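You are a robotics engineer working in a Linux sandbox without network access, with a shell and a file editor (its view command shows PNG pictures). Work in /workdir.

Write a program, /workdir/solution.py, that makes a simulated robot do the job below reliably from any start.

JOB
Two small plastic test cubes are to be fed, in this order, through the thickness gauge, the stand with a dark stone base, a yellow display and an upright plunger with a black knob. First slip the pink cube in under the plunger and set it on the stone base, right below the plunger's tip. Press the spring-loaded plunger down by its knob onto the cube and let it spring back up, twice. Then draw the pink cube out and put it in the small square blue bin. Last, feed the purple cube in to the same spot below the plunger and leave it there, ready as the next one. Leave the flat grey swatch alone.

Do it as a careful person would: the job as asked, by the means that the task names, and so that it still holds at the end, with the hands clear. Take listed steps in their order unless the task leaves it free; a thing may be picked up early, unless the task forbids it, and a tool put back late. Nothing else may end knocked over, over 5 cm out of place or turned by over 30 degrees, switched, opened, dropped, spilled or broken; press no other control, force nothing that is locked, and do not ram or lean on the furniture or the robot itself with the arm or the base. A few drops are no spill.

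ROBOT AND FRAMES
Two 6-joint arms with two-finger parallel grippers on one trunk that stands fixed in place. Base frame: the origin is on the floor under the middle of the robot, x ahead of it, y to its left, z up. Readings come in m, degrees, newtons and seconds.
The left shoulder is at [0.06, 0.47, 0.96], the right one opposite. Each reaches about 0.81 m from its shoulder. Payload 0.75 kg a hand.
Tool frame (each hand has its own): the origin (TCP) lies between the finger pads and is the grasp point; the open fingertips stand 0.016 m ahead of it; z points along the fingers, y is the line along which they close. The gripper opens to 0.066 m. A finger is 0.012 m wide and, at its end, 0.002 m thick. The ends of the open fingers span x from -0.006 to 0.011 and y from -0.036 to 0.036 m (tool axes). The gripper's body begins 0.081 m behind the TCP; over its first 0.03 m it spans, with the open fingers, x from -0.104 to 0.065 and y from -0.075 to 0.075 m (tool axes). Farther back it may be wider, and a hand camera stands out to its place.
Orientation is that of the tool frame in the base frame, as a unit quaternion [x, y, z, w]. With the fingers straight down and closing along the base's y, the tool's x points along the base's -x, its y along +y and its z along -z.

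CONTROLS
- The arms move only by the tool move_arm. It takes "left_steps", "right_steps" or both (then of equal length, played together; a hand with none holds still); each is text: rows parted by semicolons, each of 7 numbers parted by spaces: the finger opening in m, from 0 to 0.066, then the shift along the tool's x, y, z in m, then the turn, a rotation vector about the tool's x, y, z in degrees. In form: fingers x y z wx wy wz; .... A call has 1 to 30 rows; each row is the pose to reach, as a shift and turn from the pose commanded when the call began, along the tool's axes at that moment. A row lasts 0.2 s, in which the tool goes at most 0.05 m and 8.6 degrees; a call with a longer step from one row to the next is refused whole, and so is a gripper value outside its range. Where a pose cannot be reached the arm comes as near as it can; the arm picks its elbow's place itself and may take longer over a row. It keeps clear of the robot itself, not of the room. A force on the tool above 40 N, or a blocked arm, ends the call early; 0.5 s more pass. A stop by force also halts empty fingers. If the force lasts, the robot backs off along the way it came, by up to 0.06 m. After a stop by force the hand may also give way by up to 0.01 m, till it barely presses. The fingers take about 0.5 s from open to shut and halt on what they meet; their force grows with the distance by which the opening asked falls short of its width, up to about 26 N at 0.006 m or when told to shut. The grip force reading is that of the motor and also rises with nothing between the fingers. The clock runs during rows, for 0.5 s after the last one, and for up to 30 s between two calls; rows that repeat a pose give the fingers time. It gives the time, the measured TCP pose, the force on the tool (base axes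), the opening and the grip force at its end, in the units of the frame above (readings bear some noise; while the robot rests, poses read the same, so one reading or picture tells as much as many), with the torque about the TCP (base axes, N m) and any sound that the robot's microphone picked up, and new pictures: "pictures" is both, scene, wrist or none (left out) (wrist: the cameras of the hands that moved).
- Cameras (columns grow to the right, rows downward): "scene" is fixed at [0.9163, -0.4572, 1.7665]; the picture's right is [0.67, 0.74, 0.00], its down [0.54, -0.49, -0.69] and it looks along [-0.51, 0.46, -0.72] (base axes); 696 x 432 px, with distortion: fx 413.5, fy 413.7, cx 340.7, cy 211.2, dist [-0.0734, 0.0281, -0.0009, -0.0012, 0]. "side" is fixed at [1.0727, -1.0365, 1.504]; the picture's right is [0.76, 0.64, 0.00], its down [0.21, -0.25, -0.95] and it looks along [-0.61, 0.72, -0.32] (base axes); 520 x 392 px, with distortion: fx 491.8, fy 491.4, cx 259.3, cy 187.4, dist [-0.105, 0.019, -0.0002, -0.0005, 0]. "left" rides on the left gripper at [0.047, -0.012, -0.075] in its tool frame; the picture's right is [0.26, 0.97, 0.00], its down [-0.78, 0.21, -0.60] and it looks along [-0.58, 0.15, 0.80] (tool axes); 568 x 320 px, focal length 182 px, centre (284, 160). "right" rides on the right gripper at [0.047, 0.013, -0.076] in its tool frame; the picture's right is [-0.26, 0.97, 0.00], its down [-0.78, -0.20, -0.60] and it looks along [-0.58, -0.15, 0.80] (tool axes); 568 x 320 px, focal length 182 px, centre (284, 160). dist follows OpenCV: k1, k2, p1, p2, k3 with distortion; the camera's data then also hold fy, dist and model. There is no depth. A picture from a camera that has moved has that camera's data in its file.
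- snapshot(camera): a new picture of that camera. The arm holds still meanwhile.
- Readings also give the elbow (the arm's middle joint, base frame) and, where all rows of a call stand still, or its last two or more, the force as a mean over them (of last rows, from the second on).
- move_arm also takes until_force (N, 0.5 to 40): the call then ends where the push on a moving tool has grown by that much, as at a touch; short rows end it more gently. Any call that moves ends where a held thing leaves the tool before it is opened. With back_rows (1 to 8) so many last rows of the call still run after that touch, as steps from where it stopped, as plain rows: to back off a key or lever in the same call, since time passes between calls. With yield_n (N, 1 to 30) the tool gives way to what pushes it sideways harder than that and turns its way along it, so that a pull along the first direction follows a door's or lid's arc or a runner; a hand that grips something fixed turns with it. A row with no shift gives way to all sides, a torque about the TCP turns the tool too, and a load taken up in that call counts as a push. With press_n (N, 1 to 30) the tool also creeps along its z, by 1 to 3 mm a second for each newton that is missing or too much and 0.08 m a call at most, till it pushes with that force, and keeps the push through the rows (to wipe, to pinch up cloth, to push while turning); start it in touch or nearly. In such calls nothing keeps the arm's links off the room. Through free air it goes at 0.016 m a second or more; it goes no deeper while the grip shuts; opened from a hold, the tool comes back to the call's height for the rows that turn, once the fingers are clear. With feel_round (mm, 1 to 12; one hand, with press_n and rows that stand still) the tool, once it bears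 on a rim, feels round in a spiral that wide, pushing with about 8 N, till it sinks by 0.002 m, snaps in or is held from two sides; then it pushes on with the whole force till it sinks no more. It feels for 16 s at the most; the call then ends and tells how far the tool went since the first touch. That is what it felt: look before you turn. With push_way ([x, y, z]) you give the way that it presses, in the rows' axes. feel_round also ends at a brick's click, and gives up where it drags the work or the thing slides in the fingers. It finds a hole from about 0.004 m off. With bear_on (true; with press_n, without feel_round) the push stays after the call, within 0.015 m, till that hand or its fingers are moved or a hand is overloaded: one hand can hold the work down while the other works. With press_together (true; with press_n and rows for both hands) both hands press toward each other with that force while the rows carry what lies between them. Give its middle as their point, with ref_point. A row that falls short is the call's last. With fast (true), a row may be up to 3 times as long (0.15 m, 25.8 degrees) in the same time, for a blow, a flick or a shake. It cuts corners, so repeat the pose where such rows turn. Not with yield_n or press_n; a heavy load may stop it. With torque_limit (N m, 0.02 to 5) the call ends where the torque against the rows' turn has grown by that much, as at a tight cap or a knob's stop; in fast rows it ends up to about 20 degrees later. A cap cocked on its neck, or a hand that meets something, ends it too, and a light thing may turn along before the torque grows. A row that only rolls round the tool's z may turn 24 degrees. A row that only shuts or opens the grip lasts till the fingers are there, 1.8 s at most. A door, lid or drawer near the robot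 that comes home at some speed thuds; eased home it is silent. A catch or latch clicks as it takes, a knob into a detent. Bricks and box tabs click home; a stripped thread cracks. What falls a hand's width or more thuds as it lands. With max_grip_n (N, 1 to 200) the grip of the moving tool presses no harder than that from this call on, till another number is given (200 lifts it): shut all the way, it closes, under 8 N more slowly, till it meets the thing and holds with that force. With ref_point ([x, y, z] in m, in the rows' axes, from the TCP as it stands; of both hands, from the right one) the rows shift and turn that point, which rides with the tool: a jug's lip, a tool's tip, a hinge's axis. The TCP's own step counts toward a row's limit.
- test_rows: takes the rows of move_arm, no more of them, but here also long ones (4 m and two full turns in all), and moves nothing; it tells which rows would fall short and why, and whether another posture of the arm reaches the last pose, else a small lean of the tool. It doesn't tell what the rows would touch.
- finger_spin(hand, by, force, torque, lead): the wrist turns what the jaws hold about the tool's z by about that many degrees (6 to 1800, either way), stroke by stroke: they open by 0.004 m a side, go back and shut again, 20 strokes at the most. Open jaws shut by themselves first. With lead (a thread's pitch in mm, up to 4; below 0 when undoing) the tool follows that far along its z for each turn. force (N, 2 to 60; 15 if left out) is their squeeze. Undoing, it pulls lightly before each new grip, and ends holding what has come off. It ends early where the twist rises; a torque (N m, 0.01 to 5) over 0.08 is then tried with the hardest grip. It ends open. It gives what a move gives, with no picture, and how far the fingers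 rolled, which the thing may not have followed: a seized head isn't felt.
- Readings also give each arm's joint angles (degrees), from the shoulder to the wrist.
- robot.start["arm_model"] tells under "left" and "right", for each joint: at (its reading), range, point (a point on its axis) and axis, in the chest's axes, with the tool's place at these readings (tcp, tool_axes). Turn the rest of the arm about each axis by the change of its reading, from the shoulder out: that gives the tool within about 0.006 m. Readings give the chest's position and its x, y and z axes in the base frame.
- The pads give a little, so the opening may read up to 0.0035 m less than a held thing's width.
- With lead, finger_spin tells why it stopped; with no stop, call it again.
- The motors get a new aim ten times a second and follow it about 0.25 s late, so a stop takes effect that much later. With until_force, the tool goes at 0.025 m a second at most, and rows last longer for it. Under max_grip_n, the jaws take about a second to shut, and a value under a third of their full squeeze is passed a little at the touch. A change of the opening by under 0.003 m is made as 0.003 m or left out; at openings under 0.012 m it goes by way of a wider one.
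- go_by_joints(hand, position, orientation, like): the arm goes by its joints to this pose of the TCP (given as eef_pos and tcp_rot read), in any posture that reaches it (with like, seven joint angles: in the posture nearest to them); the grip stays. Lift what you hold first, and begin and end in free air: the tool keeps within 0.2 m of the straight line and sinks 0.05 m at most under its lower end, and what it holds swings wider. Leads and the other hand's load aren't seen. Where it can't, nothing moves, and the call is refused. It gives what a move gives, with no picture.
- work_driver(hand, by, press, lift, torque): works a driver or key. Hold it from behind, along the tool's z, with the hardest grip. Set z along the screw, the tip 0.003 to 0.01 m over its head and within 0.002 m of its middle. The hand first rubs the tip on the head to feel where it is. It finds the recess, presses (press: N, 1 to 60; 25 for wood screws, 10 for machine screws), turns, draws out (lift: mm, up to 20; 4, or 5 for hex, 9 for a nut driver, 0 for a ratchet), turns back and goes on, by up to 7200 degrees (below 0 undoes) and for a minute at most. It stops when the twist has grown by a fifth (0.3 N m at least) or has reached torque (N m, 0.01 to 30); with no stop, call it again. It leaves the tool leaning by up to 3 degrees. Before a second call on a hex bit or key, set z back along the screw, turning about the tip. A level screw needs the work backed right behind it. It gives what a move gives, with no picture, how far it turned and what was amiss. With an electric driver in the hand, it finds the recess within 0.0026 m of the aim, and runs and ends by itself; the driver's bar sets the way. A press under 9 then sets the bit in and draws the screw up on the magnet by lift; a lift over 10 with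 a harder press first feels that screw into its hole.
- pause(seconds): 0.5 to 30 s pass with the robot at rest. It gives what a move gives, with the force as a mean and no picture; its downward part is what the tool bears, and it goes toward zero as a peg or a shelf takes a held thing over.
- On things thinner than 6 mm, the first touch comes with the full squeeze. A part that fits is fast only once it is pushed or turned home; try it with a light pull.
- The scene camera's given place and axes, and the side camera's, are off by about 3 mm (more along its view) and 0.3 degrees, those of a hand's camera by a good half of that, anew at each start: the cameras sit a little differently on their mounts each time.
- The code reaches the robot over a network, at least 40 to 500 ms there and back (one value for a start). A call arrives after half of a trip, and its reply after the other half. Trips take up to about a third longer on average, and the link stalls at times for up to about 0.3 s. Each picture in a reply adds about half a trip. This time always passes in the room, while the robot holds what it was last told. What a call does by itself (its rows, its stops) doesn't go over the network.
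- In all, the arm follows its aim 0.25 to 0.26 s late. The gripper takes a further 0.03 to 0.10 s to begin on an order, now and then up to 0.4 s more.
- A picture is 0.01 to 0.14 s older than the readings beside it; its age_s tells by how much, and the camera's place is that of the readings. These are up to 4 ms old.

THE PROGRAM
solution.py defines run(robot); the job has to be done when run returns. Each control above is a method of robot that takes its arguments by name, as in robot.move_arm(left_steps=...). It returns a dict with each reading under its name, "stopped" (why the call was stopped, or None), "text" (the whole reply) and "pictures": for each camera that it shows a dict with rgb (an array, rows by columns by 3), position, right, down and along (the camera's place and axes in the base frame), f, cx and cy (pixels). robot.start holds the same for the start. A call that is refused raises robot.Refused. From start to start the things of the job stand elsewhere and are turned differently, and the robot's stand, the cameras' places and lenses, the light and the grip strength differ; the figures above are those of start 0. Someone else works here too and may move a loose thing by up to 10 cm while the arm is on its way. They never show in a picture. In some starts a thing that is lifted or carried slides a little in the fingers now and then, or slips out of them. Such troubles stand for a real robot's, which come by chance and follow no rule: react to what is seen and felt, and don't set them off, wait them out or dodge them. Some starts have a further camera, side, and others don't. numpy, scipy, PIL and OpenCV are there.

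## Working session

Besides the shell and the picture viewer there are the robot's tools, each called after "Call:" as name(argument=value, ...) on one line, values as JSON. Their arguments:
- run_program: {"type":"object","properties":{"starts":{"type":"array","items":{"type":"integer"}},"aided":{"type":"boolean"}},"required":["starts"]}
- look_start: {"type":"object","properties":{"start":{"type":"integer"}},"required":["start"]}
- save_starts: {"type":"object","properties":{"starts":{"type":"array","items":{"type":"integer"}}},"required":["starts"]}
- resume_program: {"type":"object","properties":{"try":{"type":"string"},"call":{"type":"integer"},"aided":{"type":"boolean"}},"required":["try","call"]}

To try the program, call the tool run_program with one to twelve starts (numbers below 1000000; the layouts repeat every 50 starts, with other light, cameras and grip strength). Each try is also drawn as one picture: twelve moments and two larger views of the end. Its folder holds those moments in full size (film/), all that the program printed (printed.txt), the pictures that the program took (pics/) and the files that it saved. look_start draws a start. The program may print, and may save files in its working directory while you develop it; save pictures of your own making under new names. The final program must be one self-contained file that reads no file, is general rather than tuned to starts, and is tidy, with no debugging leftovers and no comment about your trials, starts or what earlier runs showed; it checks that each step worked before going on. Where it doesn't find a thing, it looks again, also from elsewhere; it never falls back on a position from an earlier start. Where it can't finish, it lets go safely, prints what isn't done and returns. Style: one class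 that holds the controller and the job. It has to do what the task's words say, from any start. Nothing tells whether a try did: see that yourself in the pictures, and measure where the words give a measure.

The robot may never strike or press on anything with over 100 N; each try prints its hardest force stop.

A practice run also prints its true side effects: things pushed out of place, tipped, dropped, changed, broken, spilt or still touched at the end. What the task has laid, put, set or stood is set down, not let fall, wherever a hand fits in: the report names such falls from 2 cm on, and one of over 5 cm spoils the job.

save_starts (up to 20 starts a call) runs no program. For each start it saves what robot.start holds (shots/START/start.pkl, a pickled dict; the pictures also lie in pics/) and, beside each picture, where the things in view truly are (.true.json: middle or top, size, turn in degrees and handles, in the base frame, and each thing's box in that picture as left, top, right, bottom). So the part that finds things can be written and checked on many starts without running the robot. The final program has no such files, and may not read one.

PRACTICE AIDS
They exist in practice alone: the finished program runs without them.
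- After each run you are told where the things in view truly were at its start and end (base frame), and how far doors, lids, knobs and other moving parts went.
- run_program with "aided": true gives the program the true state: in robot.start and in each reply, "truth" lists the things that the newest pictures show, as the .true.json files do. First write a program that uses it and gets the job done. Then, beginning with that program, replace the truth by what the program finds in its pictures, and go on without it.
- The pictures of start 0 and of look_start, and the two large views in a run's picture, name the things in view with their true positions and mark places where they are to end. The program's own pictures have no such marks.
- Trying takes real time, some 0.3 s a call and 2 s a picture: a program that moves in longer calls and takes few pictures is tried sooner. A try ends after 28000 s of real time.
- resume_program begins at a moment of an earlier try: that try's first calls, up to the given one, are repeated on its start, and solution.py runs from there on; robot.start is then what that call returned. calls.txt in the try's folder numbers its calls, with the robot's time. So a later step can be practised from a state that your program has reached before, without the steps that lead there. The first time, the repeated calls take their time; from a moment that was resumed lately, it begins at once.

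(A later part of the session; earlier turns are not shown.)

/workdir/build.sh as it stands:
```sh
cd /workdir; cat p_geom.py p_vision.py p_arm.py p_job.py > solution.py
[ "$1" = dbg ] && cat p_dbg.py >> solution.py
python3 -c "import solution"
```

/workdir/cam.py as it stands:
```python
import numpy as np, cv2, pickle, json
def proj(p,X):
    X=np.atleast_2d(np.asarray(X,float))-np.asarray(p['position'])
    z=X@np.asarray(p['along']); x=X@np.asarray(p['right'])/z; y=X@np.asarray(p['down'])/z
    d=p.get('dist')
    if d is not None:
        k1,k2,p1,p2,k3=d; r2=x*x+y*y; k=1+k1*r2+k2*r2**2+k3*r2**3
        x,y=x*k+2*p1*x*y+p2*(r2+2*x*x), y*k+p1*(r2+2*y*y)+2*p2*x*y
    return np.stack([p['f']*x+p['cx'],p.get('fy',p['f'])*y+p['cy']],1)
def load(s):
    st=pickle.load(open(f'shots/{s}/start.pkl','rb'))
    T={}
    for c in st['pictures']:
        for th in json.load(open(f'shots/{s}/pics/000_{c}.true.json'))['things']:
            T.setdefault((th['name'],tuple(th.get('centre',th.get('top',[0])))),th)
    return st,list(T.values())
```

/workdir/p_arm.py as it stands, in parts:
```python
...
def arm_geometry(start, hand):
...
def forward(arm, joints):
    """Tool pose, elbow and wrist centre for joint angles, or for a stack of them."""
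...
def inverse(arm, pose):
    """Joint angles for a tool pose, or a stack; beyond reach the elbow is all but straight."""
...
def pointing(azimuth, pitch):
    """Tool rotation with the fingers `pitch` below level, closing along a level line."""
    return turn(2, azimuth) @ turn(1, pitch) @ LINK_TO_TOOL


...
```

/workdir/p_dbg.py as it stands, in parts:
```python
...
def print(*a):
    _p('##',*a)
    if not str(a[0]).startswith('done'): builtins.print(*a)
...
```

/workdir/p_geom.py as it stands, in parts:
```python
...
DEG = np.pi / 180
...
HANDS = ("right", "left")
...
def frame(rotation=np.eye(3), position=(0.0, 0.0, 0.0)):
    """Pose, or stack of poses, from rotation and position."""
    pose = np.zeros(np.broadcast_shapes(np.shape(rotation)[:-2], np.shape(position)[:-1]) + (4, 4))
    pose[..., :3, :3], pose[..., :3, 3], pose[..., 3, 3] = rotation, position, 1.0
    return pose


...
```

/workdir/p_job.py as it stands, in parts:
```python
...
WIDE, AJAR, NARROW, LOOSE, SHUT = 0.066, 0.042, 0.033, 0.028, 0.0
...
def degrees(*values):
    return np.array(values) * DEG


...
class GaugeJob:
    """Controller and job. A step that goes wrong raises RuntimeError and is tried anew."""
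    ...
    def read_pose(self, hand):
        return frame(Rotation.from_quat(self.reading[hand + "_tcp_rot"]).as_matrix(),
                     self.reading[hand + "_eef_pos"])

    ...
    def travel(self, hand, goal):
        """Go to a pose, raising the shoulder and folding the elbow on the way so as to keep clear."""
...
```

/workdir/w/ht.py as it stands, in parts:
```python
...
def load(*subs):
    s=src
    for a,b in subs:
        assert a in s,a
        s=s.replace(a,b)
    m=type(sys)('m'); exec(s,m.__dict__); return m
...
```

```bash
cd /workdir && grep -A26 '## done: set the pink' runs/017_start102/dbg.txt | cut -c1-190; sed -n 40,56p runs/016_start102/calls.txt | tr '\n' ';'; echo; ls runs/016_start102/pics | head -30 | tr '\n' ' '; sed -n 1,30p runs/017_start102/texts.txt | cut -c1-400 | head -24
```

```text
## done: set the pink cube under the plunger
[60] look scene (0.2s) bin [571.3, -64.5, 860.4]/-0 purple [380.4, -79.3, 869.6]/31 
[60] travel right [397, -45, 995] az 50 pitch 50 q [52, 13, 94, -3, 33, 4]
      q [53.1, 13.5, 94.5, -5.4, 31.3, 5.5] lag [0.1, -0.1, -1.0, 0.4, 0.1, -0.4] rise ++---+ J [53.2, 13.6, 0.0, 94.4, -5.5, 31.4, 5.6]
[62] look right (0.1s) bin [571.0, -64.2, 860.4]/0 gauge [468.0, 61.2, 891.0]/45 pink [469.2, 61.2, 901.4]/31 err [-0.8, -0.3, -0.1, 2.3, 0.8, -1.6] [1.3, -0.9, -1.1]
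## off_spot pink 1.5 [1.2, -0.9, 10.4]
[62] travel right [413, 8, 1177] az 45 pitch 24 q [57, 11, 76, -24, 29, 26]
      q [58.2, 11.0, 76.1, -25.0, 28.8, 26.7] lag [0.0, -2.3, -0.6, -0.5, -0.5, 0.4] rise +----+ J [58.2, 11.0, 0.0, 76.0, -25.1, 29.0, 26.7]
[66] look right (0.1s) gauge [468.5, 61.7, 891.0]/45 err [-0.8, -0.3, -0.2, 2.3, 0.8, -1.6] [1.2, -0.8, -0.7]
      q [58.3, 11.0, 75.8, -25.0, 28.9, 26.7] lag [-0.1, -2.3, -0.3, -0.5, -0.7, 0.4] rise +----+ J [58.3, 11.0, 0.0, 75.8, -24.9, 28.9, 26.6]
      q [56.8, 24.3, 59.3, -21.0, 32.3, 22.3] lag [-0.1, -0.3, -0.8, -0.1, 0.1, 0.1] rise -+-++- J [56.8, 24.4, 0.0, 59.2, -21.0, 32.4, 22.1]
   glide [455.6, 50.0, 1167.1] miss [-0.8, 1.6, -4.2] F [-13.0, -19.3, -10.0] w 0.0
      q [56.7, 24.3, 59.2, -20.8, 32.3, 21.7] lag [-0.2, -2.6, -0.8, 0.0, 0.0, 0.0] rise ---++- J [56.6, 24.4, 0.0, 59.1, -20.7, 32.4, 21.6]
   glide [455.6, 50.0, 1167.1] miss [0.2, 0.9, -3.6] F [-2.2, -1.3, -9.1] w 0.0
      q [56.6, 24.3, 58.8, -21.1, 31.8, 22.3] lag [-0.2, -2.8, -0.4, 0.3, -0.1, -0.6] rise ---+-- J [56.6, 24.4, 0.0, 58.7, -20.9, 31.9, 22.0]
   glide [455.6, 50.0, 1167.1] miss [0.9, 1.4, 2.0] F [9.1, 15.0, 2.8] w 0.0
      q [56.6, 24.1, 60.7, -22.1, 31.2, 22.2] lag [-0.2, -3.0, 0.3, 0.1, -0.6, -0.4] rise --+--- J [56.6, 24.0, 0.0, 60.8, -22.2, 31.1, 22.2]
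   glide [455.8, 50.2, 1159.1] miss [1.2, -0.7, -0.8] F [13.6, 24.0, 7.8] w 0.0
      q [56.5, 23.6, 62.6, -21.9, 29.1, 22.6] lag [-0.1, -2.8, 0.1, -0.3, -0.3, 0.5] rise --+--- J [56.5, 23.7, 0.0, 62.5, -21.8, 29.3, 22.5]
   push at [455.6, 50.1, 1153.3] miss [-0.4, -0.2, 1.0] F [12.5, 22.7, 6.5]
      q [56.5, 23.5, 63.4, -22.8, 28.4, 24.2] lag [-0.0, -2.5, 0.1, -0.4, -0.3, 0.5] rise --+--- J [56.5, 23.5, 0.0, 63.4, -22.8, 28.5, 24.2]
   push at [456.4, 49.0, 1150.6] miss [0.3, -1.4, 3.2] F [8.0, 13.8, 0.9]
      q [56.5, 23.5, 64.3, -23.7, 27.8, 25.2] lag [0.0, -2.2, -0.2, 0.1, -0.1, -0.2] rise --+--- J [56.5, 23.5, 0.0, 64.3, -23.7, 27.8, 25.2]
   push at [456.7, 48.8, 1146.1] miss [0.5, -1.7, 1.4] F [12.8, 19.9, 8.2]
      q [56.5, 23.4, 65.0, -23.5, 27.1, 24.9] lag [0.1, -1.9, -0.3, -0.1, -0.0, 0.0] rise --+--- J [56.5, 23.4, 0.0, 64.8, -23.6, 27.3, 24.9]
   push at [456.3, 49.2, 1143.5] miss [0.0, -1.4, 3.4] F [10.3, 16.2, 6.9]
      q [56.6, 23.4, 65.5, -24.6, 26.5, 26.2] lag [0.1, -1.6, -0.4, 0.4, 0.1, -0.6] rise --+--- J [56.5, 23.4, 0.0, 65.5, -24.4, 26.5, 25.9]
40 67.9 s move_arm;41 68.1 s snapshot;42 71.2 s move_arm;43 71.4 s snapshot;44 73.5 s move_arm;45 76.3 s move_arm;46 77.9 s move_arm;47 79.5 s move_arm;48 81.3 s move_arm;49 83.0 s move_arm;50 84.8 s move_arm;51 88.0 s move_arm;52 88.2 s snapshot;53 91.3 s move_arm;54 91.6 s snapshot;55 94.9 s move_arm;56 95.2 s snapshot;
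000_left.json 000_left.png 000_right.json 000_right.png 000_scene.json 000_scene.png 000_side.json 000_side.png 001_scene.json 001_scene.png 005_right.json 005_right.png 007_right.json 007_right.png 010_right.json 010_right.png 014_right.json 014_right.png 017_right.json 017_right.png 022_right.json 022_right.png 025_right.json 025_right.png 027_right.json 027_right.png 031_right.json 031_right.png 048_right.json 048_right.png time: 8.5
left_eef_pos: [0.3006, 0.4697, 1.1587]
left_tcp_rot: [-0.001, 1.0, 0.0, -0.003]
left_wrist_force: [-0.2, -0.6, -0.7]
left_torque: [0.08, -0.15, 0.04]
left_gripper_width: 0.066
left_finger_force: 0.1
left_joint angles: [0.1, -19.3, 0.0, 90.7, 0.0, 108.9, 0.1]
left_elbow: [0.017, 0.47, 1.2632]
right_eef_pos: [0.3996, -0.047, 1.0063]
right_tcp_rot: [-0.405, 0.874, 0.113, 0.244]
right_wrist_force: [-9.9, -14.2, -1.8]
right_torque: [-0.26, 0.28, 0.0]
right_gripper_width: 0.066
right_finger_force: 0.0
right_joint angles: [51.6, 16.8, 0.0, 83.4, -1.4, 48.6, 2.4]
right_elbow: [0.149, -0.357, 1.2299]
right joints allow a turn about the tool's z of: [170.0, -170.0]
chest position: [-0.0, 0.0, 0.9601]
chest axes: [[1.0, 0.0, 0.0], [0.0, 1.0, 0.0], [0.0, 0.0, 1.0]]
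=====
time: 12.1
left_eef_pos: [0.3006, 0.4697, 1.1587]
left_tcp_rot: [-0.001, 1.0, 0.0, -0.003]
```

```bash
cd /workdir && python3 - <<'EOF'
import pickle,numpy as np,re
for d in ('016','017'):
    L=pickle.load(open(f'runs/{d}_start102/log.pkl','rb'))
    T=[(int(m.group(1)),eval(m.group(2))) for m in re.finditer(r'\[(\d+)\] travel \w+ (\[.*?\])',open(f'runs/{d}_start102/dbg.txt').read())]
    for l in L[:22]:
        if l['tool'] is None: continue
        g=[x for x in T if x[0]<l['t']-.6][-1]
        print(d,round(l['t']),g,np.round(l['tool'][:3,3]*1000-g[1]))
EOF
```

```text
016 9 (0, [400, -48, 1012]) [-4. -3. -2.]
016 12 (9, [453, -59, 1005]) [ 5. -2.  0.]
016 17 (12, [361, 4, 1005]) [ 1.  1. -9.]
016 23 (20, [297, 0, 933]) [ 0.  5. -0.]
016 27 (20, [297, 0, 933]) [ 29.  15. -34.]
016 33 (20, [297, 0, 933]) [ 47.  26. -21.]
016 36 (33, [381, 0, 933]) [-2.  0. -0.]
016 40 (33, [381, 0, 933]) [50. 33. -7.]
016 43 (33, [381, 0, 933]) [ 80.  58. -11.]
016 65 (60, [394, -44, 995]) [ -3. -11.  -4.]
016 68 (65, [395, -44, 995]) [-4.  0.  2.]
016 71 (68, [414, 8, 1177]) [-10.  -6. -23.]
016 91 (88, [395, -44, 995]) [ -2.  -1. -22.]
016 95 (91, [428, -2, 1177]) [ -5.  -3. -26.]
016 115 (112, [395, -44, 995]) [  2.  -5. -21.]
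016 119 (115, [410, 13, 1177]) [-10.  -5. -26.]
016 139 (136, [395, -44, 996]) [ -2.  -2. -21.]
017 8 (0, [400, -48, 1012]) [-3. -3. -2.]
017 12 (8, [453, -59, 1005]) [ 4. -3. -1.]
017 17 (12, [361, 4, 1005]) [ 2.  2. -5.]
017 22 (20, [297, 1, 933]) [-1.  1. -5.]
017 26 (20, [297, 1, 933]) [ 30.  14. -33.]
017 32 (20, [297, 1, 933]) [ 48.  25. -21.]
017 35 (32, [376, 8, 933]) [0. 2. 1.]
017 38 (32, [376, 8, 933]) [53. 30. -9.]
017 45 (32, [376, 8, 933]) [ 87.  51. -10.]
017 60 (55, [395, -46, 995]) [ 1. -1.  3.]
017 62 (60, [397, -45, 995]) [-1.  0.  0.]
017 66 (62, [413, 8, 1177]) [-1.  0.  4.]
017 97 (62, [413, 8, 1177]) [-0. -4.  4.]
017 101 (97, [398, -45, 995]) [ 3. -1.  3.]
017 105 (101, [414, 8, 1177]) [-2.  0. -4.]
017 132 (101, [414, 8, 1177]) [ 1. -2. -0.]
017 136 (132, [398, -45, 995]) [ 1. -1.  3.]
017 144 (139, [401, 20, 925]) [-4.  5. -2.]
```

```bash
cd /workdir && cat > solution.py <<'EOF'
def run(robot):
    print('\n'.join(l for l in robot.start['text'].split('\n') if not l.startswith(('left','chest'))))
    print([k for k in robot.start if not k.startswith(('left','right'))])
EOF
grep -v -E '^(left|right_|chest|time|=====|right joints allow)' runs/017_start102/texts.txt | cut -c1-200 | sort | uniq -c | sort -rn | head
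```

```text
(no output)
```

Call:
resume_program(try="016_start102", call=37)

```text
start 102: the program ran to its end; ended at 66 s after 0 calls; force stops 0; side effects: none; picture: runs/018_start102/film.png
truly, at the start (base frame, m): calibration cube middle [0.349, 0.023, 0.87], turned 25.0 degrees; thickness gauge anvil top [0.469, 0.059, 0.891], turned -45.0 degrees; thickness gauge plunger middle [0.466, 0.056, 1.077], slid to -0.0 (shut 0.0, open 0.055); printed tray middle [0.57, -0.065, 0.882], turned 90.0 degrees; calibration cube middle [0.381, -0.079, 0.87], turned -150.0 degrees; cable clip middle [0.423, 0.541, 1.346], turned 8.0 degrees; filament dryer lid middle [0.48, 0.438, 1.008], turned to -0.0 degrees (shut 0.0, open 100.0); cable clip middle [0.425, 0.585, 1.346], turned 9.0 degrees; cable clip middle [0.471, 0.542, 1.346], turned -18.0 degrees; hardware cabinet clips drawer middle [0.45, 0.588, 1.353], slid to 0.0 (shut 0.0, open 0.129); calibration cube middle [0.531, 0.535, 1.349], turned 3.0 degrees; filament dryer middle [0.48, 0.44, 0.907], turned 0.0 degrees; hardware cabinet belts drawer middle [0.45, 0.588, 1.425], slid to 0.0 (shut 0.0, open 0.129); dryer heat dial middle [0.398, 0.296, 0.9], turned to 0.0 degrees (shut 0.0, open 120.0); calibration cube middle [0.563, 0.537, 1.349], turned -6.0 degrees; filament dryer start button middle [0.468, 0.304, 0.905], slid to -0.0 (shut 0.0, open 0.005)
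truly, at the end (base frame, m): calibration cube middle [0.468, 0.06, 0.901], turned 36.0 degrees; thickness gauge anvil top [0.469, 0.059, 0.891], turned -45.0 degrees; thickness gauge plunger middle [0.466, 0.056, 1.077], slid to -0.0 (shut 0.0, open 0.055); printed tray middle [0.57, -0.065, 0.882], turned 90.0 degrees; calibration cube middle [0.381, -0.079, 0.87], turned -150.0 degrees; thickness gauge zero button middle [0.439, 0.029, 1.012], slid to -0.0 (shut 0.0, open 0.005); thickness gauge middle [0.482, 0.072, 0.972], turned -45.0 degrees; cable clip middle [0.423, 0.541, 1.346], turned 8.0 degrees; filament dryer lid middle [0.48, 0.438, 1.008], turned to -0.0 degrees (shut 0.0, open 100.0); colour swatch middle [0.34, 0.15, 0.862], turned 90.0 degrees; cable clip middle [0.425, 0.585, 1.346], turned 9.0 degrees; cable clip middle [0.471, 0.542, 1.346], turned -18.0 degrees; hardware cabinet clips drawer middle [0.45, 0.588, 1.353], slid to 0.0 (shut 0.0, open 0.129); shop rag middle [0.441, 0.205, 0.863], its own corners [[0.506, 0.14, 0.861], [0.507, 0.147, 0.862], [0.503, 0.146, 0.862], [0.496, 0.142, 0.863]], 26% lying open; calibration cube middle [0.531, 0.535, 1.349], turned 3.0 degrees; filament dryer middle [0.48, 0.44, 0.907], turned 0.0 degrees
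truly, parts that move: thickness gauge plunger slides from 0 (shut) to 55 (open) mm: -0 at the start, -0 to -0 on the way, -0 at the end; filament dryer lid turns from 0 (shut) to 100 (open) degrees: -0 at the start, -0 to -0 on the way, -0 at the end; hardware cabinet clips drawer slides from 0 (shut) to 129 (open) mm: 0 at the start, 0 to 0 on the way, 0 at the end; hardware cabinet belts drawer slides from 0 (shut) to 129 (open) mm: 0 at the start, 0 to 0 on the way, 0 at the end; dryer heat dial turns from 0 (shut) to 120 (open) degrees: 0 at the start, 0 to 0 on the way, 0 at the end; filament dryer start button slides from 0 (shut) to 5 (open) mm: -0 at the start, -0 to -0 on the way, -0 at the end; thickness gauge zero button slides from 0 (shut) to 5 (open) mm: -0 at the start, -0 to -0 on the way, -0 at the end
time: 65.4
right_eef_pos: [0.3882, -0.051, 0.9899]
right_tcp_rot: [-0.407, 0.836, 0.144, 0.339]
right_wrist_force: [1.4, 2.7, -6.9]
right_torque: [-0.34, 0.12, 0.0]
right_gripper_width: 0.0658
right_finger_force: 0.1
right_joint angles: [52.9, 11.0, 0.0, 100.0, -6.0, 26.0, 5.2]
right_elbow: [0.1301, -0.378, 1.2431]
right joints allow a turn about the tool's z of: [170.0, -180.0]
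['stopped', 'text', 'time', 'chest position', 'chest axes', 'pictures', 'arm_model']
```

```bash
cd /workdir && cat > solution.py <<'EOF'
import numpy as np
def run(robot):
    def show(t,r): print(t,r['time'],r['right_eef_pos'],r['right_joint angles'],r['right_wrist_force'],r['stopped'])
    show('start',robot.start)
    show('pause',robot.pause(seconds=2))
    w=robot.start['right_gripper_width']
    show('still',robot.move_arm(right_steps=f'{w} 0 0 0 0 0 0'))
    for s in (1,-1):
        rows=[f'{w} {s*a} 0 0 0 0 0' for a in (-.015,-.03,-.03,-.015,0,0)]
        show(f'from {s}',robot.move_arm(right_steps=';'.join(rows)))
    print(robot.test_rows(right_steps=f'{w} 0 0 0 0 0 0')['text'][:400])
EOF
```

```text
(no output)
```

Call:
resume_program(try="016_start102", call=37)

```text
start 102: the program ran to its end; ended at 73 s after 5 calls; force stops 0; side effects: none; picture: runs/019_start102/film.png
truly, at the start (base frame, m): calibration cube middle [0.349, 0.023, 0.87], turned 25.0 degrees; thickness gauge anvil top [0.469, 0.059, 0.891], turned -45.0 degrees; thickness gauge plunger middle [0.466, 0.056, 1.077], slid to -0.0 (shut 0.0, open 0.055); printed tray middle [0.57, -0.065, 0.882], turned 90.0 degrees; calibration cube middle [0.381, -0.079, 0.87], turned -150.0 degrees; cable clip middle [0.423, 0.541, 1.346], turned 8.0 degrees; filament dryer lid middle [0.48, 0.438, 1.008], turned to -0.0 degrees (shut 0.0, open 100.0); cable clip middle [0.425, 0.585, 1.346], turned 9.0 degrees; cable clip middle [0.471, 0.542, 1.346], turned -18.0 degrees; hardware cabinet clips drawer middle [0.45, 0.588, 1.353], slid to 0.0 (shut 0.0, open 0.129); calibration cube middle [0.531, 0.535, 1.349], turned 3.0 degrees; filament dryer middle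 [0.48, 0.44, 0.907], turned 0.0 degrees; hardware cabinet belts drawer middle [0.45, 0.588, 1.425], slid to 0.0 (shut 0.0, open 0.129); dryer heat dial middle [0.398, 0.296, 0.9], turned to 0.0 degrees (shut 0.0, open 120.0); calibration cube middle [0.563, 0.537, 1.349], turned -6.0 degrees; filament dryer start button middle [0.468, 0.304, 0.905], slid to -0.0 (shut 0.0, open 0.005)
truly, at the end (base frame, m): calibration cube middle [0.468, 0.06, 0.901], turned 36.0 degrees; thickness gauge anvil top [0.469, 0.059, 0.891], turned -45.0 degrees; thickness gauge plunger middle [0.466, 0.056, 1.077], slid to -0.0 (shut 0.0, open 0.055); printed tray middle [0.57, -0.065, 0.882], turned 90.0 degrees; calibration cube middle [0.381, -0.079, 0.87], turned -150.0 degrees; thickness gauge zero button middle [0.439, 0.029, 1.012], slid to -0.0 (shut 0.0, open 0.005); thickness gauge middle [0.482, 0.072, 0.972], turned -45.0 degrees; cable clip middle [0.423, 0.541, 1.346], turned 8.0 degrees; filament dryer lid middle [0.48, 0.438, 1.008], turned to -0.0 degrees (shut 0.0, open 100.0); cable clip middle [0.425, 0.585, 1.346], turned 9.0 degrees; colour swatch middle [0.34, 0.15, 0.862], turned 90.0 degrees; cable clip middle [0.471, 0.542, 1.346], turned -18.0 degrees; hardware cabinet clips drawer middle [0.45, 0.588, 1.353], slid to 0.0 (shut 0.0, open 0.129); shop rag middle [0.441, 0.205, 0.863], its own corners [[0.506, 0.14, 0.861], [0.507, 0.147, 0.862], [0.503, 0.146, 0.862], [0.496, 0.142, 0.863]], 26% lying open; calibration cube middle [0.531, 0.535, 1.349], turned 3.0 degrees; filament dryer middle [0.48, 0.44, 0.907], turned 0.0 degrees
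truly, parts that move: thickness gauge plunger slides from 0 (shut) to 55 (open) mm: -0 at the start, -0 to -0 on the way, -0 at the end; filament dryer lid turns from 0 (shut) to 100 (open) degrees: -0 at the start, -0 to -0 on the way, -0 at the end; hardware cabinet clips drawer slides from 0 (shut) to 129 (open) mm: 0 at the start, 0 to 0 on the way, 0 at the end; hardware cabinet belts drawer slides from 0 (shut) to 129 (open) mm: 0 at the start, 0 to 0 on the way, 0 at the end; dryer heat dial turns from 0 (shut) to 120 (open) degrees: 0 at the start, 0 to 0 on the way, 0 at the end; filament dryer start button slides from 0 (shut) to 5 (open) mm: -0 at the start, -0 to -0 on the way, -0 at the end; thickness gauge zero button slides from 0 (shut) to 5 (open) mm: -0 at the start, -0 to -0 on the way, -0 at the end
start 65.4 [0.3882, -0.051, 0.9899] [52.9, 11.0, 0.0, 100.0, -6.0, 26.0, 5.2] [1.4, 2.7, -6.9] None
pause 68.2 [0.3885, -0.0507, 0.9918] [52.9, 10.9, 0.0, 99.9, -6.0, 25.9, 5.2] [2.0, 4.2, -5.9] None
still 69.1 [0.3887, -0.0506, 0.9923] [52.9, 10.9, 0.0, 99.9, -6.0, 25.9, 5.2] [2.3, 5.0, -5.7] None
from 1 71.1 [0.3914, -0.048, 0.9941] [52.8, 11.3, 0.0, 99.2, -5.9, 25.7, 5.2] [11.6, 15.6, 0.9] None
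from -1 73.1 [0.3891, -0.0516, 1.0103] [52.8, 9.0, 0.0, 99.9, -6.2, 25.6, 5.4] [-8.2, -12.8, -3.8] None
every row is in reach
```

```bash
cd /workdir && python3 - <<'EOF'
import pickle,numpy as np,re,glob
for d in sorted(glob.glob('runs/01[0-7]_*')):
    try: txt=open(d+'/dbg.txt').read().split('\n'); L=pickle.load(open(d+'/log.pkl','rb'))
    except Exception as e: continue
    i=0; goal=None; out=[]; M=[]
    for l in txt:
        m=re.match(r'\[(\d+)\] travel \w+ (\[.*?\])',l)
        if m: goal=np.array(eval(m.group(2)))
        elif ' look ' in l:
            e=L[i]; i+=1
            if goal is not None and e['tool'] is not None:
                x=e['tool'][:3,3]*1000-goal; M.append(np.linalg.norm(x))
                if M[-1]>11: out.append(f"{e['t']:.0f}:{np.round(x).astype(int).tolist()}")
            goal=None
        elif 'glide' in l or 'TEXT' in l or '##' in l: goal=None
    if out: print(d[5:],f'med {np.median(M):.0f}',' '.join(out[:7]))
EOF
```

```text
010_start10 med 3 9:[-7, -1, -10]
010_start11 med 4 156:[154, -496, -151]
010_start13 med 3 151:[156, -499, -152]
010_start7 med 3 168:[132, -385, -125] 178:[-1, 2, -12] 248:[-1, 3, 11]
010_start9 med 4 10:[10, -1, -9]
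011_start14 med 4 9:[-4, -5, -10] 247:[137, 529, -144]
011_start16 med 3 150:[154, -490, -153]
011_start19 med 3 151:[155, -491, -148]
011_start21 med 3 9:[2, -6, -10]
011_start22 med 4 10:[0, -8, -11] 75:[145, 569, -142] 165:[163, -327, -235]
011_start23 med 4 138:[151, -494, -148]
012_start25 med 2 201:[170, -487, -156]
012_start27 med 2 163:[164, -489, -149]
012_start28 med 2 9:[-5, -7, -11] 16:[1, 0, -12]
012_start29 med 3 8:[-4, -9, -10]
012_start30 med 3 168:[148, -500, -152]
013_start32 med 2 17:[2, -3, -10]
013_start33 med 3 132:[155, -495, -158]
013_start34 med 3 167:[158, -425, -156] 175:[1, 1, -12]
013_start36 med 3 16:[0, 1, -11]
013_start37 med 2 150:[116, -391, -163]
013_start40 med 4 164:[159, -494, -154]
014_start32 med 3 16:[1, -3, -11]
014_start42 med 2 15:[1, -6, -10]
014_start43 med 2 142:[153, -499, -154]
014_start44 med 3 8:[-2, -7, -8]
014_start46 med 4 134:[153, -495, -149]
014_start49 med 3 144:[160, -496, -155]
015_start51 med 3 217:[1, -1, -15] 271:[1, 0, -18] 328:[2, 0, -17] 384:[1, 3, -15] 441:[2, 0, -17] 476:[-1, -2, -11]
015_start57 med 4 98:[2, 3, 11] 104:[-1, -3, -12] 195:[132, -386, -127] 203:[-1, 1, -14]
015_start60 med 3 174:[116, -395, -159] 181:[0, -1, -13]
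015_start63 med 3 162:[152, -497, -153]
015_start66 med 3 139:[154, -491, -152] 216:[2, -1, -19] 273:[1, 2, -19] 296:[0, 0, -11] 332:[0, 1, -17] 355:[1, -1, -11] 390:[3, 3, -21]
015_start69 med 3 179:[159, -490, -150]
015_start73 med 4 8:[1, 11, -8] 171:[157, -491, -149]
016_start101 med 3 173:[-1, -3, 16]
016_start102 med 22 65:[-3, -11, -4] 71:[-10, -6, -23] 91:[-2, -1, -22] 95:[-5, -3, -26] 115:[2, -5, -21] 119:[-10, -5, -26] 139:[-2, -2, -21]
016_start103 med 3 159:[159, -492, -150]
016_start106 med 3 138:[157, -498, -159]
016_start107 med 3 157:[131, -385, -128] 166:[-1, 0, -14]
```

Call:
resume_program(try="016_start102", call=42)

```text
start 102: the program ran to its end; ended at 79 s after 5 calls; force stops 0; side effects: none; picture: runs/020_start102/film.png
truly, at the start (base frame, m): calibration cube middle [0.349, 0.023, 0.87], turned 25.0 degrees; thickness gauge anvil top [0.469, 0.059, 0.891], turned -45.0 degrees; thickness gauge plunger middle [0.466, 0.056, 1.077], slid to -0.0 (shut 0.0, open 0.055); printed tray middle [0.57, -0.065, 0.882], turned 90.0 degrees; calibration cube middle [0.381, -0.079, 0.87], turned -150.0 degrees; cable clip middle [0.423, 0.541, 1.346], turned 8.0 degrees; filament dryer lid middle [0.48, 0.438, 1.008], turned to -0.0 degrees (shut 0.0, open 100.0); cable clip middle [0.425, 0.585, 1.346], turned 9.0 degrees; cable clip middle [0.471, 0.542, 1.346], turned -18.0 degrees; hardware cabinet clips drawer middle [0.45, 0.588, 1.353], slid to 0.0 (shut 0.0, open 0.129); calibration cube middle [0.531, 0.535, 1.349], turned 3.0 degrees; filament dryer middle [0.48, 0.44, 0.907], turned 0.0 degrees; hardware cabinet belts drawer middle [0.45, 0.588, 1.425], slid to 0.0 (shut 0.0, open 0.129); dryer heat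 dial middle [0.398, 0.296, 0.9], turned to 0.0 degrees (shut 0.0, open 120.0); calibration cube middle [0.563, 0.537, 1.349], turned -6.0 degrees; filament dryer start button middle [0.468, 0.304, 0.905], slid to -0.0 (shut 0.0, open 0.005)
truly, at the end (base frame, m): calibration cube middle [0.468, 0.06, 0.901], turned 36.0 degrees; thickness gauge anvil top [0.469, 0.059, 0.891], turned -45.0 degrees; thickness gauge plunger middle [0.466, 0.056, 1.077], slid to -0.0 (shut 0.0, open 0.055); printed tray middle [0.57, -0.065, 0.882], turned 90.0 degrees; calibration cube middle [0.381, -0.079, 0.87], turned -150.0 degrees; thickness gauge zero button middle [0.439, 0.029, 1.012], slid to -0.0 (shut 0.0, open 0.005); cable clip middle [0.423, 0.541, 1.346], turned 8.0 degrees; filament dryer lid middle [0.48, 0.438, 1.008], turned to -0.0 degrees (shut 0.0, open 100.0); cable clip middle [0.425, 0.585, 1.346], turned 9.0 degrees; cable clip middle [0.471, 0.542, 1.346], turned -18.0 degrees; thickness gauge middle [0.482, 0.072, 0.972], turned -45.0 degrees; hardware cabinet clips drawer middle [0.45, 0.588, 1.353], slid to 0.0 (shut 0.0, open 0.129); calibration cube middle [0.531, 0.535, 1.349], turned 3.0 degrees; filament dryer middle [0.48, 0.44, 0.907], turned 0.0 degrees; hardware cabinet belts drawer middle [0.45, 0.588, 1.425], slid to 0.0 (shut 0.0, open 0.129); dryer heat dial middle [0.398, 0.296, 0.9], turned to 0.0 degrees (shut 0.0, open 120.0)
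truly, parts that move: thickness gauge plunger slides from 0 (shut) to 55 (open) mm: -0 at the start, -0 to -0 on the way, -0 at the end; filament dryer lid turns from 0 (shut) to 100 (open) degrees: -0 at the start, -0 to -0 on the way, -0 at the end; hardware cabinet clips drawer slides from 0 (shut) to 129 (open) mm: 0 at the start, 0 to 0 on the way, 0 at the end; hardware cabinet belts drawer slides from 0 (shut) to 129 (open) mm: 0 at the start, 0 to 0 on the way, 0 at the end; dryer heat dial turns from 0 (shut) to 120 (open) degrees: 0 at the start, 0 to 0 on the way, 0 at the end; filament dryer start button slides from 0 (shut) to 5 (open) mm: -0 at the start, -0 to -0 on the way, -0 at the end; thickness gauge zero button slides from 0 (shut) to 5 (open) mm: -0 at the start, -0 to -0 on the way, -0 at the end
start 71.2 [0.3993, 0.0079, 1.1537] [58.3, 8.9, 0.0, 84.0, -28.4, 23.0, 29.7] [2.6, -0.3, -8.2] None
pause 73.9 [0.399, 0.0078, 1.1557] [58.3, 8.8, 0.0, 83.9, -28.4, 23.1, 29.7] [2.8, 1.8, -6.4] None
still 74.9 [0.3991, 0.008, 1.1562] [58.3, 8.8, 0.0, 83.9, -28.4, 23.1, 29.7] [2.7, 2.9, -6.2] None
from 1 76.8 [0.3991, 0.0093, 1.1625] [58.5, 8.9, 0.0, 82.8, -28.7, 23.7, 30.0] [9.9, 16.3, 6.5] None
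from -1 78.8 [0.3936, 0.005, 1.1689] [58.7, 7.3, 0.0, 84.2, -29.0, 23.2, 30.3] [-4.2, -9.5, -8.0] None
every row is in reach
```

```bash
cd /workdir && cat runs/016_start102/calls.txt | sed -n 26,44p | tr '\n' ';'; echo; cat runs/017_start102/calls.txt | sed -n 26,44p | tr '\n' ';'; echo;  ls runs/016_start102/pics | grep json | tr '\n' ' ' | cut -c1-500; echo; for f in 031 048 049 051 053; do cat runs/016_start102/pics/${f}_right.json 2>/dev/null | tr -d ' \n' | cut -c1-250; echo; done
```

```text
26 45.2 s move_arm;27 46.4 s move_arm;28 47.6 s move_arm;29 48.9 s move_arm;30 50.1 s move_arm;31 51.3 s move_arm;32 52.4 s move_arm;33 53.6 s move_arm;34 54.8 s move_arm;35 56.4 s move_arm;36 60.4 s move_arm;37 65.4 s move_arm;38 65.7 s snapshot;39 66.2 s snapshot;40 67.9 s move_arm;41 68.1 s snapshot;42 71.2 s move_arm;43 71.4 s snapshot;44 73.5 s move_arm;
26 44.9 s move_arm;27 45.1 s snapshot;28 46.6 s move_arm;29 48.0 s move_arm;30 49.1 s move_arm;31 51.3 s move_arm;32 55.3 s move_arm;33 60.1 s move_arm;34 60.3 s snapshot;35 60.8 s snapshot;36 62.3 s move_arm;37 62.6 s snapshot;38 65.8 s move_arm;39 66.0 s snapshot;40 68.2 s move_arm;41 70.8 s move_arm;42 71.9 s move_arm;43 73.1 s move_arm;44 74.5 s move_arm;
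000_left.json 000_right.json 000_scene.json 000_side.json 001_scene.json 005_right.json 007_right.json 010_right.json 014_right.json 017_right.json 022_right.json 025_right.json 027_right.json 031_right.json 048_right.json 049_scene.json 051_right.json 053_right.json 065_scene.json 067_right.json 070_right.json 081_scene.json 083_right.json 086_right.json 097_scene.json 099_right.json 101_right.json 113_scene.json 115_right.json 117_right.json 128_scene.json 130_right.json 132_right.json 135_rig

{"position":[0.3731,0.023,0.9038],"right":[-0.5083,0.8296,0.2312],"down":[-0.0895,-0.3178,0.9439],"along":[0.8566,0.4591,0.2358],"f":181.5,"cx":284.0,"cy":160.0,"age_s":0.021}

{"position":[0.3234,-0.1093,1.0125],"right":[-0.6415,0.7541,0.1413],"down":[0.2315,0.0146,0.9727],"along":[0.7314,0.6567,-0.184],"f":181.5,"cx":284.0,"cy":160.0,"age_s":0.018}


{"position":[0.324,-0.0998,1.0156],"right":[-0.6514,0.7411,0.1627],"down":[0.2277,-0.0137,0.9737],"along":[0.7238,0.6713,-0.1598],"f":181.5,"cx":284.0,"cy":160.0,"age_s":0.036}

{"position":[0.3301,-0.0479,1.1395],"right":[-0.6437,0.7342,0.2158],"down":[-0.0318,-0.3074,0.9511],"along":[0.7647,0.6054,0.2213],"f":181.5,"cx":284.0,"cy":160.0,"age_s":0.037}
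```

```bash
cd /workdir && cat > w/dq.py <<'EOF'
import sys,pickle,re
sys.path.insert(0,'.')
from fake import *
st,_=load(2); arm=arm_geometry(st,'right')
np.set_printoptions(precision=1,suppress=True,linewidth=200)
L=pickle.load(open('runs/016_start102/log.pkl','rb'))
txt=open('runs/016_start102/dbg.txt').read().split('\n'); i=0; goal=None
for l in txt:
    m=re.match(r'\[(\d+)\] travel \w+ (\[.*?\]) az (-?\d+) pitch (\d+)',l)
    if m: goal=frame(pointing(int(m.group(3))*DEG,int(m.group(4))*DEG),np.array(eval(m.group(2)))/1000)
    elif ' look ' in l:
        e=L[i]; i+=1
        if goal is not None and e['tool'] is not None:
            T=e['tool']; print(round(e['t']),'goal q',inverse(arm,goal)/DEG,'dq',(inverse(arm,T)-inverse(arm,goal))/DEG,'dp',(T-goal)[:3,3]*1000,'drot',Rotation.from_matrix(T[:3,:3]@goal[:3,:3].T).as_rotvec()/DEG)
        goal=None
EOF
python3 w/dq.py
```

```text
9 goal q [51.4 16.1 83.6 -1.  48.3  1.9] dq [-0.2  0.1 -0.4  1.   2.3  1. ] dp [-3.7 -3.4 -2.4] drot [-0.6  2.4 -1.3]
12 goal q [ 37.5  23.   77.5  33.1  52.7 -56.6] dq [-0.5  0.1  0.   0.4 -0.6 -1.7] dp [ 4.7 -2.   0.1] drot [ 0.3 -1.2  0.5]
17 goal q [ 67.3  22.9  77.8 -35.1  55.3  61.5] dq [-0.4  0.8  0.1  1.  -0.6 -1.3] dp [ 1.4  0.6 -8.7] drot [-0.7  0.9  0.7]
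23 goal q [ 76.4  20.5 102.1 -66.2  40.9  97.1] dq [ 0.1  0.6 -0.9  0.  -0.1  0.2] dp [ 0.1  5.  -0.1] drot [0.5 0.1 0.1]
36 goal q [  65.1   24.4  107.6 -119.1   32.1  135.6] dq [ 0.2 -0.2  0.   0.9 -0.3 -0.8] dp [-1.7  0.2 -0.2] drot [-0.3  0.3  0.1]
65 goal q [52.5 13.3 94.3 -3.  32.5  4.4] dq [-0.4 -2.4  5.5 -0.9 -5.7 -0.5] dp [ -3.  -10.6  -4.4] drot [ 1.4 -2.4  0.6]
68 goal q [52.4 13.4 94.1 -2.9 32.6  4.2] dq [ 0.1 -1.9  4.4  0.8 -6.9 -1.5] dp [-4.   0.3  1.8] drot [ 3.4 -2.8  1.3]
71 goal q [ 57.2  10.9  76.2 -23.2  29.4  25.5] dq [ 0.2 -2.3  7.7 -2.9 -5.5  2.9] dp [-10.3  -5.7 -22.7] drot [-0.  -0.4  1.4]
91 goal q [52.4 13.4 94.1 -2.9 32.6  4.2] dq [-0.2  0.8  3.5  1.3 -4.9 -2.7] dp [ -2.1  -0.8 -21.9] drot [ 0.1 -0.7  1.6]
95 goal q [ 48.2  11.   76.1  22.4  29.2 -24.6] dq [-0.3 -0.9  6.4  7.9 -4.2 -8.8] dp [ -5.   -2.8 -26.5] drot [ 0.1 -0.   1.4]
115 goal q [52.4 13.4 94.1 -2.9 32.6  4.2] dq [-0.5  0.6  3.7 -0.8 -4.9 -0.7] dp [  2.1  -5.4 -21.2] drot [-0.2 -1.2  0.6]
119 goal q [ 60.4  11.2  78.3 -43.1  28.6  46.6] dq [  0.8  -1.8   7.7 -10.7  -3.9  12.3] dp [ -9.7  -5.3 -25.5] drot [ 0.8 -0.1  0. ]
139 goal q [52.4 13.3 94.  -2.8 32.8  4.2] dq [-0.2  0.5  3.8  1.2 -5.1 -2.7] dp [ -2.3  -2.2 -21.1] drot [ 0.2 -0.8  1.6]
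143 goal q [ 42.2  12.9  75.9  50.7  34.5 -55.4] dq [ -0.5  -0.8   5.6   8.7  -1.4 -10.1] dp [ -5.9  -2.9 -21.3] drot [ 0.6 -0.2  1.6]
164 goal q [52.4 13.3 94.  -2.8 32.8  4.2] dq [-0.1  0.6  4.1 -0.9 -5.3 -0.3] dp [ -1.   -4.  -22.9] drot [-0.1 -1.1  0.7]
167 goal q [51.2 10.7 76.6  7.6 27.  -8.4] dq [ 0.2 -1.5  6.9  4.  -5.6 -5.1] dp [ -8.1  -2.7 -24.3] drot [-0.1 -0.8  1.3]
188 goal q [52.4 13.3 94.  -2.8 32.8  4.2] dq [-0.2  0.6  3.5 -1.7 -4.9 -0.2] dp [  1.8  -4.1 -19.8] drot [-0.4 -1.8  0.8]
192 goal q [54.3 10.7 76.5 -8.6 27.1  9.5] dq [ 0.1 -1.6  7.3 -0.2 -5.9  1. ] dp [ -7.1  -4.3 -25.6] drot [0.6 0.4 0.6]
196 goal q [52.3 17.1 82.3 -1.6 48.7  3. ] dq [ 0.3 -0.7  5.2 -1.7 -5.9 -0.7] dp [ -1.6  -3.5 -18.5] drot [-0.1 -2.5  1.5]
220 goal q [52.4 13.6 93.6 -2.8 32.9  4.2] dq [-0.5 -0.5  4.2  2.1 -5.5 -3.6] dp [ -2.1  -3.6 -13.1] drot [ 1.2 -1.3  1.7]
224 goal q [54.2 10.8 76.3 -8.4 27.1  9.2] dq [-0.6 -1.5  7.5  2.7 -6.2 -3.4] dp [ -4.4  -5.8 -28.1] drot [-0.2 -0.4  1.6]
228 goal q [52.2 17.2 82.1 -1.5 48.7  2.9] dq [ 0.3 -0.4  5.4 -1.1 -5.7 -0.3] dp [ -3.6  -3.4 -22.4] drot [-0.1 -1.4  1. ]
```

```bash
cd /workdir && sh build.sh && python3 - <<'EOF'
import pickle,numpy as np
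L=pickle.load(open('runs/016_start102/log.pkl','rb'))
e=[l for l in L if 42<l['t']<44][0]
th={k:np.round(v,5).tolist() for k,v in e['things'].items()}
th['pink']=np.round([l for l in L if 64<l['t']<66][0]['things']['pink'],5).tolist()
open('solution.py','a').write(f'''
THINGS={th}
def run(robot):
    np.set_printoptions(precision=1,suppress=True,linewidth=200)
    print(robot.start['right_joint angles'],list(robot.start['pictures']))
    for h in HANDS:
        if h not in robot.start['pictures']: robot.start['pictures'][h]=robot.snapshot(camera=h)['pictures'][h]
    j=GaugeJob(robot); arm=j.arms['right']; arm.parked=False; arm.used=True; arm.opening=WIDE
    arm.errors[:6]=degrees(-0.8,-0.2,-0.2,2.3,0.8,-1.6)
    j.things={{k:np.array(v) for k,v in THINGS.items()}}; j.first_places=dict(j.things); j.lost=set()
    arm.aim=arm.aim+degrees(.2,-2.2,.2,0,0,0); arm.command=forward(arm,arm.aim)[0]
    mv=robot.move_arm
    class R:
        Refused=robot.Refused
        def move_arm(s,**k):
            print(len(k['right_steps'].split(';')),robot.test_rows(**k)['text'][:300]); return mv(**k)
    j.robot=R()
    j.travel('right',frame(pointing(50*DEG,50*DEG),[.394,-.044,.995]))
    print(j.reading['right_joint angles'],(arm.aim-inverse(arm,j.read_pose('right')))/DEG,arm.rising)
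''')
EOF
```

```text
(no output)
```

Call:
resume_program(try="016_start102", call=36)

```text
start 102: the program ran to its end; ended at 67 s after 4 calls; force stops 0; side effects: none; picture: runs/021_start102/film.png
truly, at the start (base frame, m): calibration cube middle [0.349, 0.023, 0.87], turned 25.0 degrees; thickness gauge anvil top [0.469, 0.059, 0.891], turned -45.0 degrees; thickness gauge plunger middle [0.466, 0.056, 1.077], slid to -0.0 (shut 0.0, open 0.055); printed tray middle [0.57, -0.065, 0.882], turned 90.0 degrees; calibration cube middle [0.381, -0.079, 0.87], turned -150.0 degrees; cable clip middle [0.423, 0.541, 1.346], turned 8.0 degrees; filament dryer lid middle [0.48, 0.438, 1.008], turned to -0.0 degrees (shut 0.0, open 100.0); cable clip middle [0.425, 0.585, 1.346], turned 9.0 degrees; cable clip middle [0.471, 0.542, 1.346], turned -18.0 degrees; hardware cabinet clips drawer middle [0.45, 0.588, 1.353], slid to 0.0 (shut 0.0, open 0.129); calibration cube middle [0.531, 0.535, 1.349], turned 3.0 degrees; filament dryer middle [0.48, 0.44, 0.907], turned 0.0 degrees; hardware cabinet belts drawer middle [0.45, 0.588, 1.425], slid to 0.0 (shut 0.0, open 0.129); dryer heat dial middle [0.398, 0.296, 0.9], turned to 0.0 degrees (shut 0.0, open 120.0); calibration cube middle [0.563, 0.537, 1.349], turned -6.0 degrees; filament dryer start button middle [0.468, 0.304, 0.905], slid to -0.0 (shut 0.0, open 0.005)
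truly, at the end (base frame, m): calibration cube middle [0.468, 0.06, 0.901], turned 36.0 degrees; thickness gauge anvil top [0.469, 0.059, 0.891], turned -45.0 degrees; thickness gauge plunger middle [0.466, 0.056, 1.077], slid to -0.0 (shut 0.0, open 0.055); printed tray middle [0.57, -0.065, 0.882], turned 90.0 degrees; calibration cube middle [0.381, -0.079, 0.87], turned -150.0 degrees; thickness gauge zero button middle [0.439, 0.029, 1.012], slid to -0.0 (shut 0.0, open 0.005); thickness gauge middle [0.482, 0.072, 0.972], turned -45.0 degrees; cable clip middle [0.423, 0.541, 1.346], turned 8.0 degrees; filament dryer lid middle [0.48, 0.438, 1.008], turned to -0.0 degrees (shut 0.0, open 100.0); colour swatch middle [0.34, 0.15, 0.862], turned 90.0 degrees; cable clip middle [0.425, 0.585, 1.346], turned 9.0 degrees; cable clip middle [0.471, 0.542, 1.346], turned -18.0 degrees; hardware cabinet clips drawer middle [0.45, 0.588, 1.353], slid to 0.0 (shut 0.0, open 0.129); shop rag middle [0.441, 0.205, 0.863], its own corners [[0.506, 0.14, 0.861], [0.507, 0.147, 0.862], [0.503, 0.146, 0.862], [0.496, 0.142, 0.863]], 26% lying open; calibration cube middle [0.531, 0.535, 1.349], turned 3.0 degrees; filament dryer middle [0.48, 0.44, 0.907], turned 0.0 degrees
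truly, parts that move: thickness gauge plunger slides from 0 (shut) to 55 (open) mm: -0 at the start, -0 to -0 on the way, -0 at the end; filament dryer lid turns from 0 (shut) to 100 (open) degrees: -0 at the start, -0 to -0 on the way, -0 at the end; hardware cabinet clips drawer slides from 0 (shut) to 129 (open) mm: 0 at the start, 0 to 0 on the way, 0 at the end; hardware cabinet belts drawer slides from 0 (shut) to 129 (open) mm: 0 at the start, 0 to 0 on the way, 0 at the end; dryer heat dial turns from 0 (shut) to 120 (open) degrees: 0 at the start, 0 to 0 on the way, 0 at the end; filament dryer start button slides from 0 (shut) to 5 (open) mm: -0 at the start, -0 to -0 on the way, -0 at the end; thickness gauge zero button slides from 0 (shut) to 5 (open) mm: -0 at the start, -0 to -0 on the way, -0 at the end
[65.3, 24.5, 0.0, 110.9, -131.1, 33.8, 145.7] []
19 every row is in reach
[53.5, 13.5, 0.0, 95.2, -6.1, 31.0, 6.8] [-0.3 -1.8 -1.1  0.9  0.4 -0.9] [False False False  True False False]
```

```bash
cd /workdir && grep -E '^ +q ' runs/017_start102/dbg.txt | sed -n 14,28p | cut -c1-112; cat > solution.py <<'EOF'
def run(robot):
    def show(t,r):
        print(t,r['time'],r['right_eef_pos'],r['right_joint angles'],r['right_wrist_force'],r['stopped'])
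        print('   ',[robot.test_rows(right_steps=f'0.03 {s} 0 0 0')['text'][:130] for s in ('0 0 0.5','-0.7 0 0')])
    show('start',robot.start)
    show('still',robot.move_arm(right_steps='0 0 0 0 0 0 0'))
    show('open',robot.move_arm(right_steps=';'.join(['0.042 0 0 0 0 0 0']*4)))
    show('still',robot.move_arm(right_steps='0.042 0 0 0 0 0 0'))
EOF
```

```text
      q [62.2, 41.1, 80.8, -106.7, 29.1, 119.6] lag [0.2, -0.1, -0.9, -0.7, 0.1, 0.6] rise ++-+-- J [62.2, 41.1,
      q [62.0, 41.3, 82.0, -108.7, 29.6, 121.8] lag [-0.2, -0.3, -0.1, -0.2, 0.2, -0.2] rise -++-++ J [62.0, 41.
      q [62.0, 41.2, 81.0, -108.7, 29.7, 121.8] lag [-0.2, -3.1, -0.8, 0.2, 0.1, -0.3] rise ---++- J [62.0, 41.2
      q [62.0, 41.2, 81.5, -108.4, 29.5, 121.9] lag [-0.2, -3.0, -0.2, 0.1, -0.2, -0.4] rise --++-- J [62.0, 41.
      q [62.0, 41.8, 81.5, -109.7, 30.0, 122.8] lag [-0.2, -0.2, -0.2, 0.2, -0.1, -0.4] rise -++-++ J [61.9, 41.
      q [62.0, 41.9, 81.5, -110.1, 30.1, 123.3] lag [-0.2, -0.1, -0.1, 0.2, -0.4, -0.3] rise -++-++ J [61.9, 41.
      q [62.0, 41.9, 81.5, -110.1, 30.1, 123.3] lag [-0.2, -0.1, -0.1, 0.2, -0.4, -0.3] rise -++-++ J [61.9, 41.
      q [69.0, 26.9, 104.3, -113.7, 37.7, 133.3] lag [0.3, -2.7, 0.1, -0.2, 0.1, -0.1] rise +-+-++ J [69.0, 26.9
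      q [52.8, 13.1, 94.5, -4.6, 31.7, 4.5] lag [0.1, -2.4, -0.6, -0.4, -0.3, 0.7] rise ---+-- J [52.9, 13.1, 0.
      q [53.1, 13.5, 94.5, -5.4, 31.3, 5.5] lag [0.1, -0.1, -1.0, 0.4, 0.1, -0.4] rise ++---+ J [53.2, 13.6, 0.0
      q [58.2, 11.0, 76.1, -25.0, 28.8, 26.7] lag [0.0, -2.3, -0.6, -0.5, -0.5, 0.4] rise +----+ J [58.2, 11.0, 
      q [58.3, 11.0, 75.8, -25.0, 28.9, 26.7] lag [-0.1, -2.3, -0.3, -0.5, -0.7, 0.4] rise +----+ J [58.3, 11.0,
      q [56.8, 24.3, 59.3, -21.0, 32.3, 22.3] lag [-0.1, -0.3, -0.8, -0.1, 0.1, 0.1] rise -+-++- J [56.8, 24.4, 
      q [56.7, 24.3, 59.2, -20.8, 32.3, 21.7] lag [-0.2, -2.6, -0.8, 0.0, 0.0, 0.0] rise ---++- J [56.6, 24.4, 0
      q [56.6, 24.3, 58.8, -21.1, 31.8, 22.3] lag [-0.2, -2.8, -0.4, 0.3, -0.1, -0.6] rise ---+-- J [56.6, 24.4,
```

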